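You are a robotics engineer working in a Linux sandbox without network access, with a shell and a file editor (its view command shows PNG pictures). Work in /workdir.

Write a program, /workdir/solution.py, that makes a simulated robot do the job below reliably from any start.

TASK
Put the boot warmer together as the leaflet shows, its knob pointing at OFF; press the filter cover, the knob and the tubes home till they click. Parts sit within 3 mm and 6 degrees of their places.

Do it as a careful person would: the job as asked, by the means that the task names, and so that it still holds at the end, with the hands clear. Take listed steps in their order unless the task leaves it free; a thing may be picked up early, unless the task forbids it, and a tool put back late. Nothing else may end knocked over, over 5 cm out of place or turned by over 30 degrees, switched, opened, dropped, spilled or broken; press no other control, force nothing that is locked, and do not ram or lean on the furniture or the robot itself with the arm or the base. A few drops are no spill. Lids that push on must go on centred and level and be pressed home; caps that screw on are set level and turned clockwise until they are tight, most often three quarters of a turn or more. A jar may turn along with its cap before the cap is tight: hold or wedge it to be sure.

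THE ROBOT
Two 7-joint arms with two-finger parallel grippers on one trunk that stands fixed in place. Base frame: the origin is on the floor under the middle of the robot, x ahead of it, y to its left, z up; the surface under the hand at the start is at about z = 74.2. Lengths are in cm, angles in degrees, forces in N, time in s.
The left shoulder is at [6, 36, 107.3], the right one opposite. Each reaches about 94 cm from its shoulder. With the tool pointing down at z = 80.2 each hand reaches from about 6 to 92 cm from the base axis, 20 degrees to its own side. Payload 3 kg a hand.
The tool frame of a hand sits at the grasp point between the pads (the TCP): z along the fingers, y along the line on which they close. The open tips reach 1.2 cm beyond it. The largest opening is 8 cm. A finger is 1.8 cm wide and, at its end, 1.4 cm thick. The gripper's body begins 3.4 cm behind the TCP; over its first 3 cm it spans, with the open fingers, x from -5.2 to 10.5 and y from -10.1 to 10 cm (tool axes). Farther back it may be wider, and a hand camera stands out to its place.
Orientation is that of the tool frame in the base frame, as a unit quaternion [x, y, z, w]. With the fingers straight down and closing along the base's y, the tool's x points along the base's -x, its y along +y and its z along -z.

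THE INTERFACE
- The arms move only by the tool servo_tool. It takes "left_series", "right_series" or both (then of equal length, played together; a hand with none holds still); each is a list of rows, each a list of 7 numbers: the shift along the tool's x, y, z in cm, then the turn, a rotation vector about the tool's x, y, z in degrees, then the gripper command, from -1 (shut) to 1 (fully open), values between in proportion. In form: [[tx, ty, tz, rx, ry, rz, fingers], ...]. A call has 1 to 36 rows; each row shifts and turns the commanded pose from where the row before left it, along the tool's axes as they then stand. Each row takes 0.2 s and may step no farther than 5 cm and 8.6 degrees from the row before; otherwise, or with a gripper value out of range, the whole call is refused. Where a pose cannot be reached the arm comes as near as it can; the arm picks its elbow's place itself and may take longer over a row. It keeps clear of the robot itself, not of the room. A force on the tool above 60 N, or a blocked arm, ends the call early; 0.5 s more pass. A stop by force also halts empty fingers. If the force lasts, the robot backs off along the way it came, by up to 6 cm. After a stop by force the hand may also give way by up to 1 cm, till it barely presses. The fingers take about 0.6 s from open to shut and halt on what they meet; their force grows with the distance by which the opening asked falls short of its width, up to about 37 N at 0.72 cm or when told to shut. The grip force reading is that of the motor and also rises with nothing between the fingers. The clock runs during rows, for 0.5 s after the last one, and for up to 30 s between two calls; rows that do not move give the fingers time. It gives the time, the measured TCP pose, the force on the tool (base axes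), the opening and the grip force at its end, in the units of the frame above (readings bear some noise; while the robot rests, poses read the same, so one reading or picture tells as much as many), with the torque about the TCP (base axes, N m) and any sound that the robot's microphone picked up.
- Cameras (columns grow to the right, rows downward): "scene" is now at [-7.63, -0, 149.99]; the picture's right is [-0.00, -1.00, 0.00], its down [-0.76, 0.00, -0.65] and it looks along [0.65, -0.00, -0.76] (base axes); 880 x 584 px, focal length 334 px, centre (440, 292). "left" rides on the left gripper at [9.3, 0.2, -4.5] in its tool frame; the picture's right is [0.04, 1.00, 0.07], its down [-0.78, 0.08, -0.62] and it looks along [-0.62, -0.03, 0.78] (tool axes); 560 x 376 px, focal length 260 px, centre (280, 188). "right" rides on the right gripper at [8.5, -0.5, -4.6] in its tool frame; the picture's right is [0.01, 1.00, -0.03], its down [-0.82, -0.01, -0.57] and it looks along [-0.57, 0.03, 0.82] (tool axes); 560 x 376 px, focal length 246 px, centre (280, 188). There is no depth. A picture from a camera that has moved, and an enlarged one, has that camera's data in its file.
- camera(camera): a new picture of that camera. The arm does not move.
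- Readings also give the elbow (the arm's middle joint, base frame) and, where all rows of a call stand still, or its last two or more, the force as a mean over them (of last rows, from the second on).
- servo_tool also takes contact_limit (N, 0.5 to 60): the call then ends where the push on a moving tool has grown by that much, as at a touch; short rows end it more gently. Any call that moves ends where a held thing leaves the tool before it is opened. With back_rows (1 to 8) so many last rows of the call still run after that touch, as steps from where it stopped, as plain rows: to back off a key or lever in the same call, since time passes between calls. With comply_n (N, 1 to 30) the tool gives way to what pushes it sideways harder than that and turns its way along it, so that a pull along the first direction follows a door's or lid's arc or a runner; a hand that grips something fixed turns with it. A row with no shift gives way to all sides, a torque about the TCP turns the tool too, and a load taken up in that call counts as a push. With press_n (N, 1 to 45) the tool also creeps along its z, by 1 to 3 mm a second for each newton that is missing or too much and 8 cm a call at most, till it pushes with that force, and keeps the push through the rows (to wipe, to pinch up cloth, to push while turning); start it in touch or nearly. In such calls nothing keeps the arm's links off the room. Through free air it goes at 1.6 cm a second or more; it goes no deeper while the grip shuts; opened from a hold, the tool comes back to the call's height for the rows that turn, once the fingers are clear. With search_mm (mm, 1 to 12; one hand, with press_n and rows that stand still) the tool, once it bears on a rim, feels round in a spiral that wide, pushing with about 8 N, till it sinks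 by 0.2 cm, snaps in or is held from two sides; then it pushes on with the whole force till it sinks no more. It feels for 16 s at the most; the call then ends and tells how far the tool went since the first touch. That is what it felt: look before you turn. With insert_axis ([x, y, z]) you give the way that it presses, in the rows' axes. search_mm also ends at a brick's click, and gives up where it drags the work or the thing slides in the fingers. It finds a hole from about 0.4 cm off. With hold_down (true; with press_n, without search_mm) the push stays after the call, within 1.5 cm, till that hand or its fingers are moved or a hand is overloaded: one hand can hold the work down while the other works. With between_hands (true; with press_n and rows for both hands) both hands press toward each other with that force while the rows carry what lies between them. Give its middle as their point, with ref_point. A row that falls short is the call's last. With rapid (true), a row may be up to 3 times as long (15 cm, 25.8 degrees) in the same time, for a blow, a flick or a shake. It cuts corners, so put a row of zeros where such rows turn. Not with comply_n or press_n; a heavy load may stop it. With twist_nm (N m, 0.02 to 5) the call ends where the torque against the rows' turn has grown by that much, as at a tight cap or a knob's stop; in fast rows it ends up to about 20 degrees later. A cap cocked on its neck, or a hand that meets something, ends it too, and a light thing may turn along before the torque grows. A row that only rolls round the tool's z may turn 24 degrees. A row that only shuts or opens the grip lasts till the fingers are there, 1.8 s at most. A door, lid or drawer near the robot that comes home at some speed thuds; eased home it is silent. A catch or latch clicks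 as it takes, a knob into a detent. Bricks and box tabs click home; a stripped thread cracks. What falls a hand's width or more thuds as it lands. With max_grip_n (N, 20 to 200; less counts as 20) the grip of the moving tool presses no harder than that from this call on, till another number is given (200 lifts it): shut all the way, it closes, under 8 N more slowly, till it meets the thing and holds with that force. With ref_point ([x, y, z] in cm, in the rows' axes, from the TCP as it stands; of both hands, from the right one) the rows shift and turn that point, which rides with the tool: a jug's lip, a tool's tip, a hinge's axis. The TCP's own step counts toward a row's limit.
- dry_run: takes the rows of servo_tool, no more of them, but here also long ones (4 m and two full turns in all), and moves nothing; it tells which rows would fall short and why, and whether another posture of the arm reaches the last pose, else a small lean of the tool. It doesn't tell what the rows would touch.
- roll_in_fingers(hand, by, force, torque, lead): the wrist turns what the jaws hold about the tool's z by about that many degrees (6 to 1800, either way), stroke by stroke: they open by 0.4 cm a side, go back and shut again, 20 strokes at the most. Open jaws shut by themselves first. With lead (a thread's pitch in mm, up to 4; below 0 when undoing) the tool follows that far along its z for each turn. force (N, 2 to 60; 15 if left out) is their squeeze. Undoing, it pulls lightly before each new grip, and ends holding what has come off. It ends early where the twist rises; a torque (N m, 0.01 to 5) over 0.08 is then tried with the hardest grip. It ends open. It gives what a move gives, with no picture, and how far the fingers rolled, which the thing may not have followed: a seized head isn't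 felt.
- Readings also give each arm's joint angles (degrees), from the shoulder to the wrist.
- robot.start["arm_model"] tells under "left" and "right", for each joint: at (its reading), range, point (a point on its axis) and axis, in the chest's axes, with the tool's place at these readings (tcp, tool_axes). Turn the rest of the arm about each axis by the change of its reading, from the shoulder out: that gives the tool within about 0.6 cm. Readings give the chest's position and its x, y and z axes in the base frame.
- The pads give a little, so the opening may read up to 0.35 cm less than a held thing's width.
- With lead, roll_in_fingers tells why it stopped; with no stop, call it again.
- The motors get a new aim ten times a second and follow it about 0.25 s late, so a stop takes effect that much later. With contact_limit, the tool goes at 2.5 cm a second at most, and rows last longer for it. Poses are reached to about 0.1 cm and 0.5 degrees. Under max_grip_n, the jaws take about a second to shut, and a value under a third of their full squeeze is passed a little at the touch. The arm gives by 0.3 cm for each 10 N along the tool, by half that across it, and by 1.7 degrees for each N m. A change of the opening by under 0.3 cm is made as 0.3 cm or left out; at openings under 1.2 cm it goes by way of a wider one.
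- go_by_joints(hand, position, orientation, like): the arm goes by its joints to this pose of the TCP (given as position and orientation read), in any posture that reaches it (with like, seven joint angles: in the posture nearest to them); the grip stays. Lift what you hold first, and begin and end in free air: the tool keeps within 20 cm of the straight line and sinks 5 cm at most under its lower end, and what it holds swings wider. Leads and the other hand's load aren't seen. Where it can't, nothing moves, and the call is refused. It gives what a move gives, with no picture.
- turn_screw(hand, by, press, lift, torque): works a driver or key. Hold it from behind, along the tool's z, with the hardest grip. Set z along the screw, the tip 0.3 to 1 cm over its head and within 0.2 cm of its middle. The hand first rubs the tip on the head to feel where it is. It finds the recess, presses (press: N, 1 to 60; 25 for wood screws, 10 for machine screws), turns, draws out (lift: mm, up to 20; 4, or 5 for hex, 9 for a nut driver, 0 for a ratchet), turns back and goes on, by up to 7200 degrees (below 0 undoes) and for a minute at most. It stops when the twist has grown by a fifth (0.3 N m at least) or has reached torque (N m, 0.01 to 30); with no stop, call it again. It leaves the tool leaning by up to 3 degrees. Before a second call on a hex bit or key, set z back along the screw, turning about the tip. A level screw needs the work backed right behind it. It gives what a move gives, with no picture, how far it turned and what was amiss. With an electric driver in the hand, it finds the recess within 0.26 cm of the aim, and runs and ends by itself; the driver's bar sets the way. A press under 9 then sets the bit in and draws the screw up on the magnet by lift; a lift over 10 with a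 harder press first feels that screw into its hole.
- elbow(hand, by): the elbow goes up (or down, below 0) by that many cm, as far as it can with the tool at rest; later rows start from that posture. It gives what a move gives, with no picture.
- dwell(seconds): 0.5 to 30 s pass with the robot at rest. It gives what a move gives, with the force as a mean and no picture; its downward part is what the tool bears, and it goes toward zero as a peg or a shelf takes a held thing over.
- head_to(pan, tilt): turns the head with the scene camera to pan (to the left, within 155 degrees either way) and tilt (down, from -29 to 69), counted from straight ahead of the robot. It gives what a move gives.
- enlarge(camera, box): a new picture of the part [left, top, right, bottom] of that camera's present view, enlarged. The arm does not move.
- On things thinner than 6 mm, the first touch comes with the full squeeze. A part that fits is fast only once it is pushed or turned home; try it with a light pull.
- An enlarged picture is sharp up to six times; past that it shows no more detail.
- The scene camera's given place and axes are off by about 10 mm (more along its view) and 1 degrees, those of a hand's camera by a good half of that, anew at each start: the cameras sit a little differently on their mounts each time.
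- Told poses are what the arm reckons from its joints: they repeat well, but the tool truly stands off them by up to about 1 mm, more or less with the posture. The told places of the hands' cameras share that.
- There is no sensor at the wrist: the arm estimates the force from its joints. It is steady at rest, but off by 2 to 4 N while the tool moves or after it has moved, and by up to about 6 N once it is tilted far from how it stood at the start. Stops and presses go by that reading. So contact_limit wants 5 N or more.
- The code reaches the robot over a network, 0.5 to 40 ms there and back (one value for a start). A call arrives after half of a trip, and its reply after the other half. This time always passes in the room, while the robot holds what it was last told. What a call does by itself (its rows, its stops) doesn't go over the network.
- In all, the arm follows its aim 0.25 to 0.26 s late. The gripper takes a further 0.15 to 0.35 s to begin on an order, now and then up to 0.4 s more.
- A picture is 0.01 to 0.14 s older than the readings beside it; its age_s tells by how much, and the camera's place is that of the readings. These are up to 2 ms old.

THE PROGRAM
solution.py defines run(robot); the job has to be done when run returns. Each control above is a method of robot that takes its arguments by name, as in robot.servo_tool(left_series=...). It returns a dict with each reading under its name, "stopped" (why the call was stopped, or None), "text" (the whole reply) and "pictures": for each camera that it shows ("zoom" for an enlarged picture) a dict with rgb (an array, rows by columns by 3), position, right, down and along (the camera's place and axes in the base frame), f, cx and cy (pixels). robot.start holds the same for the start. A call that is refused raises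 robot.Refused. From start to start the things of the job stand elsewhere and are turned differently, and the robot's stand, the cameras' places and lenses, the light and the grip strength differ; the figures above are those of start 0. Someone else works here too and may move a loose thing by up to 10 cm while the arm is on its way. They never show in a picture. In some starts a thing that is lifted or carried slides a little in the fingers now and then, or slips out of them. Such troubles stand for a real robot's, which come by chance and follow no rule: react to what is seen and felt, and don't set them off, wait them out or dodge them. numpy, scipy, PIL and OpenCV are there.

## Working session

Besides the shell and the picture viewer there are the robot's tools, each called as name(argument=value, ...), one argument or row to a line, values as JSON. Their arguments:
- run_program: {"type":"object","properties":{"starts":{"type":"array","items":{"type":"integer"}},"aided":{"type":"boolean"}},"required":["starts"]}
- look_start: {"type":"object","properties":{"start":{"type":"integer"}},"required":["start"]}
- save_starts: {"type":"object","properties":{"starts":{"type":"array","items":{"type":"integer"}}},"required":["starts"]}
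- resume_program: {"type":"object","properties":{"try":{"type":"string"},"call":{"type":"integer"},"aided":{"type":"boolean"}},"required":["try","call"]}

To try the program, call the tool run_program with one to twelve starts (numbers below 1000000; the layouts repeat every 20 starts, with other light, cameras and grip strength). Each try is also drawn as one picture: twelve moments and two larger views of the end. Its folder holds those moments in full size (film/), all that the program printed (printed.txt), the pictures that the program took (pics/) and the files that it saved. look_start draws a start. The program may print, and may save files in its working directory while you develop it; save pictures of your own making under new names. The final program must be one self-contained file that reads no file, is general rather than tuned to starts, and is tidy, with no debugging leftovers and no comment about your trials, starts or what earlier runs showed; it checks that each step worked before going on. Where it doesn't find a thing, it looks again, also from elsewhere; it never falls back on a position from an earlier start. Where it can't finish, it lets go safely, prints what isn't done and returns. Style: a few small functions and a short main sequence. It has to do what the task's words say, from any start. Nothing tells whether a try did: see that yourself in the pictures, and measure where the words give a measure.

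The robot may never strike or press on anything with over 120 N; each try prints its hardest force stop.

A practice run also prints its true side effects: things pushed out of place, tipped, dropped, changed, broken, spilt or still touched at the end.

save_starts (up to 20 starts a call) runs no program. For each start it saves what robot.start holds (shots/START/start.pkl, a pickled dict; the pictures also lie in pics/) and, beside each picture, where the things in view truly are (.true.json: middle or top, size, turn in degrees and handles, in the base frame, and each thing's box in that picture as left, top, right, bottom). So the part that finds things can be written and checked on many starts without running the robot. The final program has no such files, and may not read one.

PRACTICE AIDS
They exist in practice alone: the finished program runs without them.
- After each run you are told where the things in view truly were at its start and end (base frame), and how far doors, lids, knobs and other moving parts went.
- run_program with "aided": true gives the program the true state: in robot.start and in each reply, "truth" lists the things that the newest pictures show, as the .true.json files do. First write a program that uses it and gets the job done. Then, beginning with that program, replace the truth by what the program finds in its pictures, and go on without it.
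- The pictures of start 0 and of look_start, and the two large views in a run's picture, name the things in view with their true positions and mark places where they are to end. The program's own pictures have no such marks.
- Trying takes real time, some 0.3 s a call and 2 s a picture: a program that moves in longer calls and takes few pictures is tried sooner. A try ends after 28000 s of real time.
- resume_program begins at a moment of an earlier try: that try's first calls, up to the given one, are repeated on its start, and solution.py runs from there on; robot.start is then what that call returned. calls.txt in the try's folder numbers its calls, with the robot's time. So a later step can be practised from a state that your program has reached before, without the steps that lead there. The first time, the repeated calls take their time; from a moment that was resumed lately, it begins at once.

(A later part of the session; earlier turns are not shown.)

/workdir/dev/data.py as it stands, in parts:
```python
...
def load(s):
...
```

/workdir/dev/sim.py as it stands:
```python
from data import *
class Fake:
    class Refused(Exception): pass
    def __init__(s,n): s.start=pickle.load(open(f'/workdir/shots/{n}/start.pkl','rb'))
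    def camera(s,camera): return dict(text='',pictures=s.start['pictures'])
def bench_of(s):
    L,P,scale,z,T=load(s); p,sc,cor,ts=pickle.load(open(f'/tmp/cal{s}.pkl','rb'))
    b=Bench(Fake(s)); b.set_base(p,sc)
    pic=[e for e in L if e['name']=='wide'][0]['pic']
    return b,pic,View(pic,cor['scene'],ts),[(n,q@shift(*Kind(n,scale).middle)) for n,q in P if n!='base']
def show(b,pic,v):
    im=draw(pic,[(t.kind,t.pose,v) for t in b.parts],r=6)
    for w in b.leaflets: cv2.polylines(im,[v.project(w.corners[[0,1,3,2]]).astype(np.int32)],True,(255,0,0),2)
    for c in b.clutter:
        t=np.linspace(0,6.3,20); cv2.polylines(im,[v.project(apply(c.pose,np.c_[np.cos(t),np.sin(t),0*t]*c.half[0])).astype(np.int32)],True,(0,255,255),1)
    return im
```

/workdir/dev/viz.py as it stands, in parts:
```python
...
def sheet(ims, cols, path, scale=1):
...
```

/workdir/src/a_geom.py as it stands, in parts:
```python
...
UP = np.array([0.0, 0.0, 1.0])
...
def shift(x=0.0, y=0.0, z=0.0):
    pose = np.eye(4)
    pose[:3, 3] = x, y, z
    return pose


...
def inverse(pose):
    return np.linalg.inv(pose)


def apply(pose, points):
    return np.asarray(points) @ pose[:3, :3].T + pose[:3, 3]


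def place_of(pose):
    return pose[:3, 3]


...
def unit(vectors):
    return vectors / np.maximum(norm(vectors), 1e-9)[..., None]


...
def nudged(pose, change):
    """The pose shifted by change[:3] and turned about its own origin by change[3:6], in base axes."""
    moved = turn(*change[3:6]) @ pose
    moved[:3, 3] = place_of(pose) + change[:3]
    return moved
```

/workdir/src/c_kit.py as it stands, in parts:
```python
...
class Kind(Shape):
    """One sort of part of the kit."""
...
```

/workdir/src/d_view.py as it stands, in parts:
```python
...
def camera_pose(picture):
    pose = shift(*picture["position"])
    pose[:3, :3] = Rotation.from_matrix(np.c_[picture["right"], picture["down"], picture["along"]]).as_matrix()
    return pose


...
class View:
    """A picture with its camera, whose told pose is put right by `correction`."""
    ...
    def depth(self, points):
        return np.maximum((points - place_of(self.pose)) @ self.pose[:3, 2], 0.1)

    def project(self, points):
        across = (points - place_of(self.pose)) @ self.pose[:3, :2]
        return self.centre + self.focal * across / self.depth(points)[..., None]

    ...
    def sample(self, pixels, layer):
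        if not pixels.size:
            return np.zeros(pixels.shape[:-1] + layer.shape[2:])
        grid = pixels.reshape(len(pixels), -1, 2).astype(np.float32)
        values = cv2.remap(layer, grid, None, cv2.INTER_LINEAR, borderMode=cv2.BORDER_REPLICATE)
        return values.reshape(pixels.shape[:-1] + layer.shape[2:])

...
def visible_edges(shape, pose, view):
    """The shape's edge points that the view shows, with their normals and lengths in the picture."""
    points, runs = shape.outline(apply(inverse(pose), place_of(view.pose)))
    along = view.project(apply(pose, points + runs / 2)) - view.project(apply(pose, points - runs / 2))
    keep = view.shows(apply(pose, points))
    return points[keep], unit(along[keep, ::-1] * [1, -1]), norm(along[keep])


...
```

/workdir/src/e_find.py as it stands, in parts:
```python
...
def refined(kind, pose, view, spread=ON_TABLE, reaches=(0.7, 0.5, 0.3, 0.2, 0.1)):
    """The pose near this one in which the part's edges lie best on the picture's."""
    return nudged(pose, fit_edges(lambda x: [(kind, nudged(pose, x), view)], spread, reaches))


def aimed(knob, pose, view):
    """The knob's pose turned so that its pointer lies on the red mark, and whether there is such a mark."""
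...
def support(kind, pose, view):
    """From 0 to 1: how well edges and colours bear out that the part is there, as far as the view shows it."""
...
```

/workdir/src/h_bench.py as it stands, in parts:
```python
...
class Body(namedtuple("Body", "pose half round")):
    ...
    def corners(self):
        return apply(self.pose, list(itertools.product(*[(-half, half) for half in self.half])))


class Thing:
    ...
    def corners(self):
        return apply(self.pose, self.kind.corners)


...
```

View /tmp/a.png

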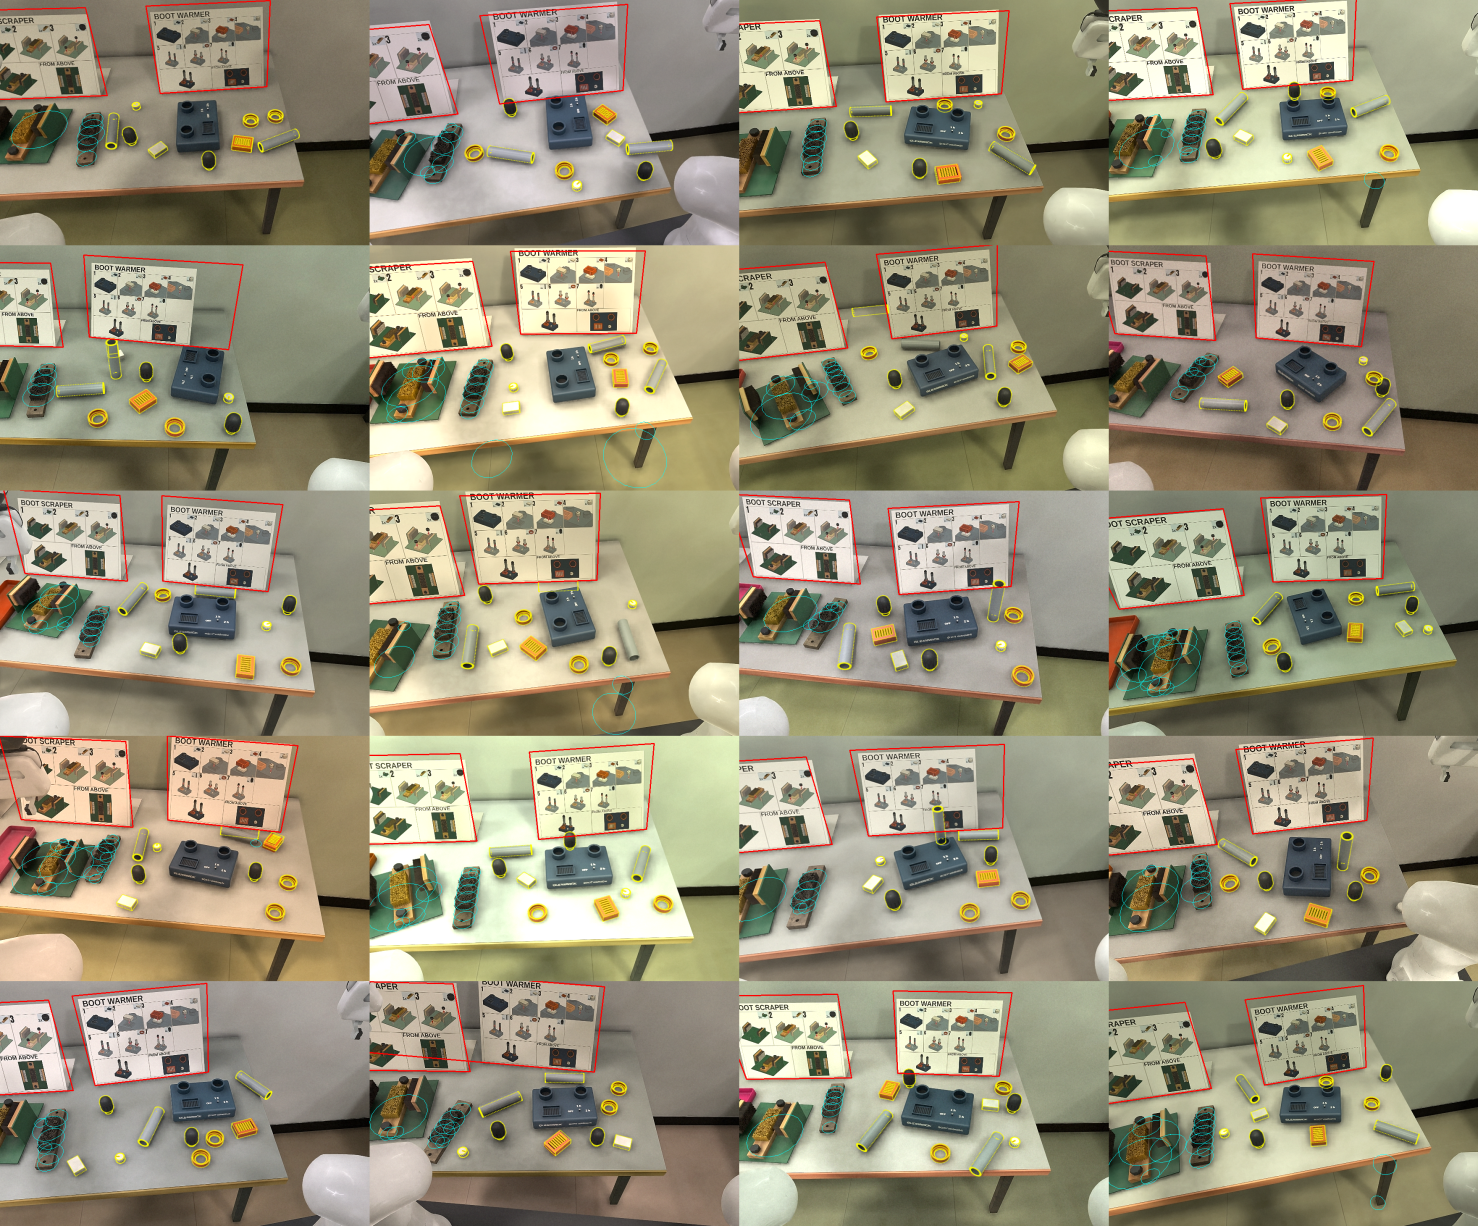

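```bash
cd /workdir/dev && cat > t2.py <<'E'
from sim import *
np.set_printoptions(precision=2,suppress=True,linewidth=200)
ims=[]; fix={}
for s in range(20):
    b,pic,v,tr=bench_of(s); line=str(s)
    for n,t in tr:
        k=b.kinds[n]
        if n=='tube' and t[2,2]<.5:
            t=max((nudged(t,[0,0,0,0,0,a]) for a in np.arange(0,180,1.)),key=lambda q:support(k,q,v)); fix[s,round(t[0,3],1),round(t[1,3],1)]=t
        if n in('tube','felt','knob'):
            px=v.project(apply(t,k.inner_points)); ring=v.project(apply(t,k.corners+unit(k.corners*[1,1,.1])*2.5)*[1,1,0]+UP*b.centre)
            l=v.sample(px,v.lightness); w=v.sample(px,v.warmth)
            line+=f" {n[0]} {np.percentile(l,[15,85])} {np.median(w):.2f}/{np.median(w)-np.median(v.sample(ring,v.warmth)):.2f}"
        if n=='tube' and s in (2,5,6,9,12,13) or n=='knob' and s in (7,14,0):
            c=v.project(place_of(t)); r=k.size.max()*.8*v.focal/v.depth(place_of(t)); f=130/r
            im=cv2.warpAffine(pic['rgb'],np.array([[f,0,130-f*c[0]],[0,f,130-f*c[1]]]),(260,260))
            for u in (v.project(apply(t,visible_edges(k,t,v)[0][::2]))-c)*f+130: cv2.circle(im,tuple(int(round(a*16)) for a in u),4,(255,255,0),-1,cv2.LINE_AA,4)
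            cv2.putText(im,str(s),(2,12),0,.4,(255,0,255)); ims.append(im)
    print(line.replace('0.','.'))
pickle.dump(fix,open('tubefix.pkl','wb'))
sheet(ims,5,'/tmp/a.png')
E
python3 t2.py
```

```text
0 f [-.01  .33] .02/.03 k [-.12  .38] .02/.03 t [-.3  -.03] -.11/-.08 t [-.3   .04] -.12/-.10
1 f [-.05  .28] .01/.00 k [-.11  .4 ] .01/.01 t [-.22  .08] -.08/-.07 t [-.49 -.06] -.07/-.07
2 f [.27 .49] .02/.01 k [-.19  .26] .05/.02 t [-.63 -.  ] -.04/-.02 t [-.31  .03] -.04/-.06
3 f [.08 .31] -.02/-.01 k [-.05  .41] -.01/.02 t [-.18  .03] -.10/-.08 t [-.43 -.03] -.10/-.07
4 f [-.3  -.04] -.07/-.06 k [-.23  .33] -.00/.03 t [-.65  .11] -.09/-.04 t [-.32 -.15] -.08/-.07
5 f [-.01  .36] .03/.05 k [-.13  .28] .03/.04 t [-.48 -.1 ] -.08/-.06 t [-.19 -.06] -.09/-.09
6 f [-.12  .31] .02/.05 k [-.12  .21] .05/.04 t [-.55 -.07] -.07/-.00 t [-.31 -.1 ] -.07/-.06
7 f [.02 .38] .01/.02 k [.07 .39] .01/.01 t [-.23  .27] -.08/-.05 t [-.21  .12] -.07/-.06
8 f [-.01  .51] -.00/.02 k [.2  .57] -.01/.01 t [-.17  .13] -.10/-.08 t [-.34  .14] -.11/.02
9 f [.13 .33] -.00/.03 k [-.06  .29] -.01/-.01 t [-.29 -.03] -.08/-.04 t [-.23 -.  ] -.07/-.08
10 f [.25 .35] -.03/.01 k [.17 .5 ] -.04/-.01 t [-.05  .27] -.12/-.08 t [-.18 -.12] -.13/-.11
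11 f [.31 .43] .02/.01 k [.23 .51] .01/.00 t [-.36  .12] -.10/-.08 t [-.29  .08] -.10/-.06
12 f [.   .49] .03/.03 k [-.25  .41] .01/.03 t [-.33 -.05] -.05/-.03 t [-.75 -.1 ] -.04/-.03
13 f [-.06  .22] .07/.08 k [-.1   .36] .05/.05 t [-.56 -.03] -.03/-.01 t [-.31 -.17] -.03/-.03
14 f [.14 .4 ] .00/.01 k [.18 .43] .00/.01 t [-.46 -.15] -.09/.07 t [-.46  .07] -.08/-.04
15 f [.55 .61] .03/.06 k [.18 .29] .01/.01 t [-.08  .14] -.08/-.06 t [-.32 -.19] -.08/-.06
16 f [-.16  .38] .05/.05 k [-.14  .41] .04/.06 t [-.28  .15] -.07/-.06 t [-.45  .03] -.06/-.05
17 f [.47 .61] .04/.03 k [.17 .58] .04/.03 t [-.42  .14] -.04/-.04 t [-.09  .27] -.05/-.01
18 f [-.    .26] -.01/-.01 k [.05 .38] -.00/.01 t [-.46 -.  ] -.11/-.09 t [-.19  .02] -.12/-.11
19 f [-.11  .22] -.01/-.02 k [-.3   .32] .02/.01 t [-.35 -.16] -.10/-.10 t [-.5   .01] -.10/-.10
```

View /tmp/a.png

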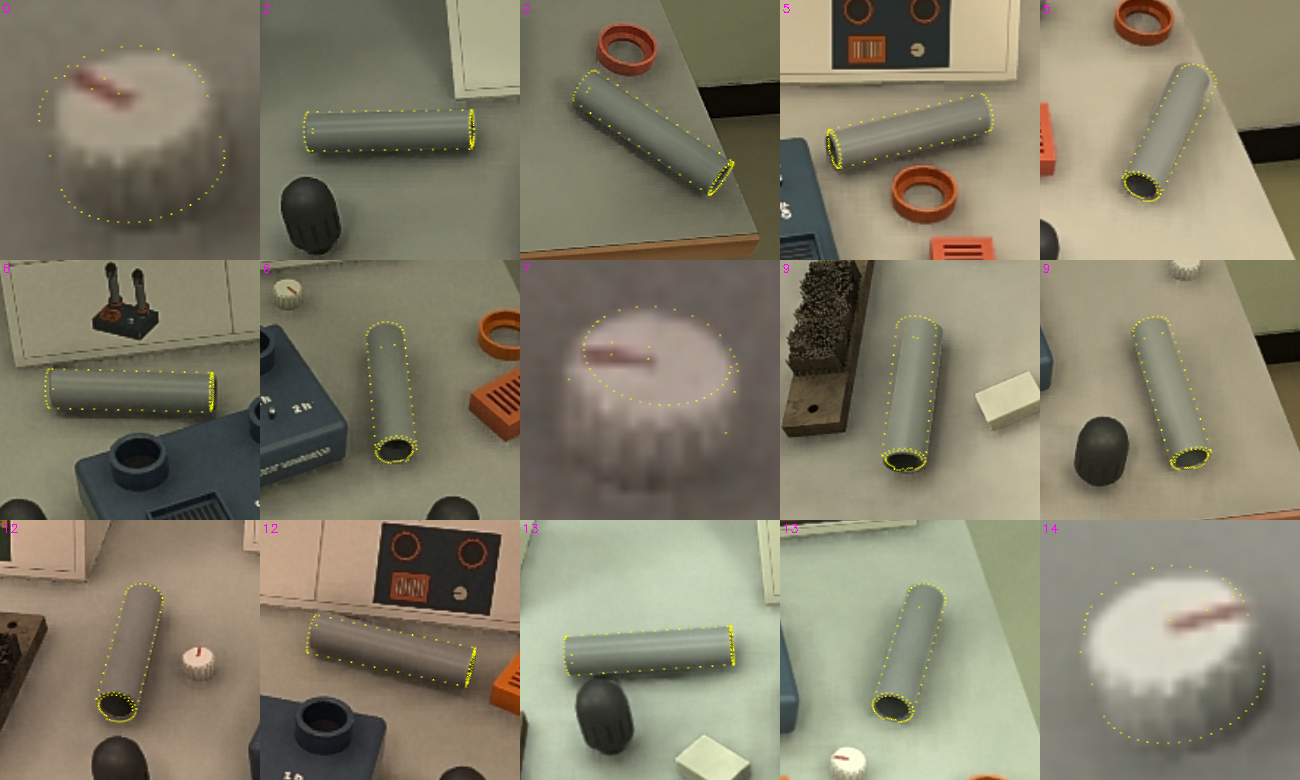

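```bash
cd /workdir && wc -l src/*.py && ls /tmp/cal*.pkl | wc -l && cd dev && cat > t2.py <<'E'
from sim import *
np.set_printoptions(precision=2,suppress=True,linewidth=200)
best={n:[] for n in ('knob','nozzle','tube','cup')}
fix=pickle.load(open('tubefix.pkl','rb'))
for s in range(20):
    L,P,scale,z,T=load(s); p,sc,cor,ts=pickle.load(open(f'/tmp/cal{s}.pkl','rb')); K={n:Kind(n,sc) for n in best}
    for e in L:
        if not e['name'].startswith('cal'): continue
        v=None; C=camera_pose(e['pic'])@cor[e['name'][4:]]
        for n,q in P:
            if n not in best: continue
            k=K[n]; t=q@shift(*k.middle*scale/sc); t=fix.get((s,round(t[0,3],1),round(t[1,3],1)),t)
            c=apply(inverse(C)@t,k.corners[::7]); u=c[:,:2]/c[:,2:]*e['pic']['f']+[e['pic']['cx'],e['pic']['cy']]
            if (u>5).all() and (u<[555,371]).all():
                el=np.degrees(np.arcsin(unit(place_of(C)-place_of(t))[2])); best[n].append((el,s,e['pic'],cor[e['name'][4:]],k,t))
ims=[]
for n in best:
    for el,s,pic,c0,k,t in sorted(best[n],key=lambda a:a[0])[:4]:
        v=View(pic,c0); t=refined(k,t,v,(.3,.3,0,0,0,3),(.3,.2,.1,.1))
        if n=='knob': t=aimed(k,t,v)[0]
        c=v.project(place_of(t)); r=k.size.max()*.7*v.focal/v.depth(place_of(t)); f=170/r
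        im=cv2.warpAffine((255*(pic['rgb']/255.)**.75).astype(np.uint8),np.array([[f,0,170-f*c[0]],[0,f,170-f*c[1]]]),(340,340),flags=cv2.INTER_CUBIC)
        for u in (v.project(apply(t,visible_edges(k,t,v)[0]))-c)*f+170: cv2.circle(im,tuple(int(round(a*16)) for a in u),5,(0,255,255),-1,cv2.LINE_AA,4)
        cv2.putText(im,f'{s} el{el:.0f}',(2,12),0,.4,(255,0,255)); ims.append(im)
sheet(ims,4,'/tmp/a.png')
E
python3 t2.py
```

```text
   92 src/a_geom.py
   90 src/b_shapes.py
   89 src/c_kit.py
  152 src/d_view.py
  181 src/e_find.py
   92 src/f_kin.py
  127 src/g_robot.py
  107 src/h_bench.py
  135 src/i_plan.py
   63 src/j_survey.py
 1128 total
20
```

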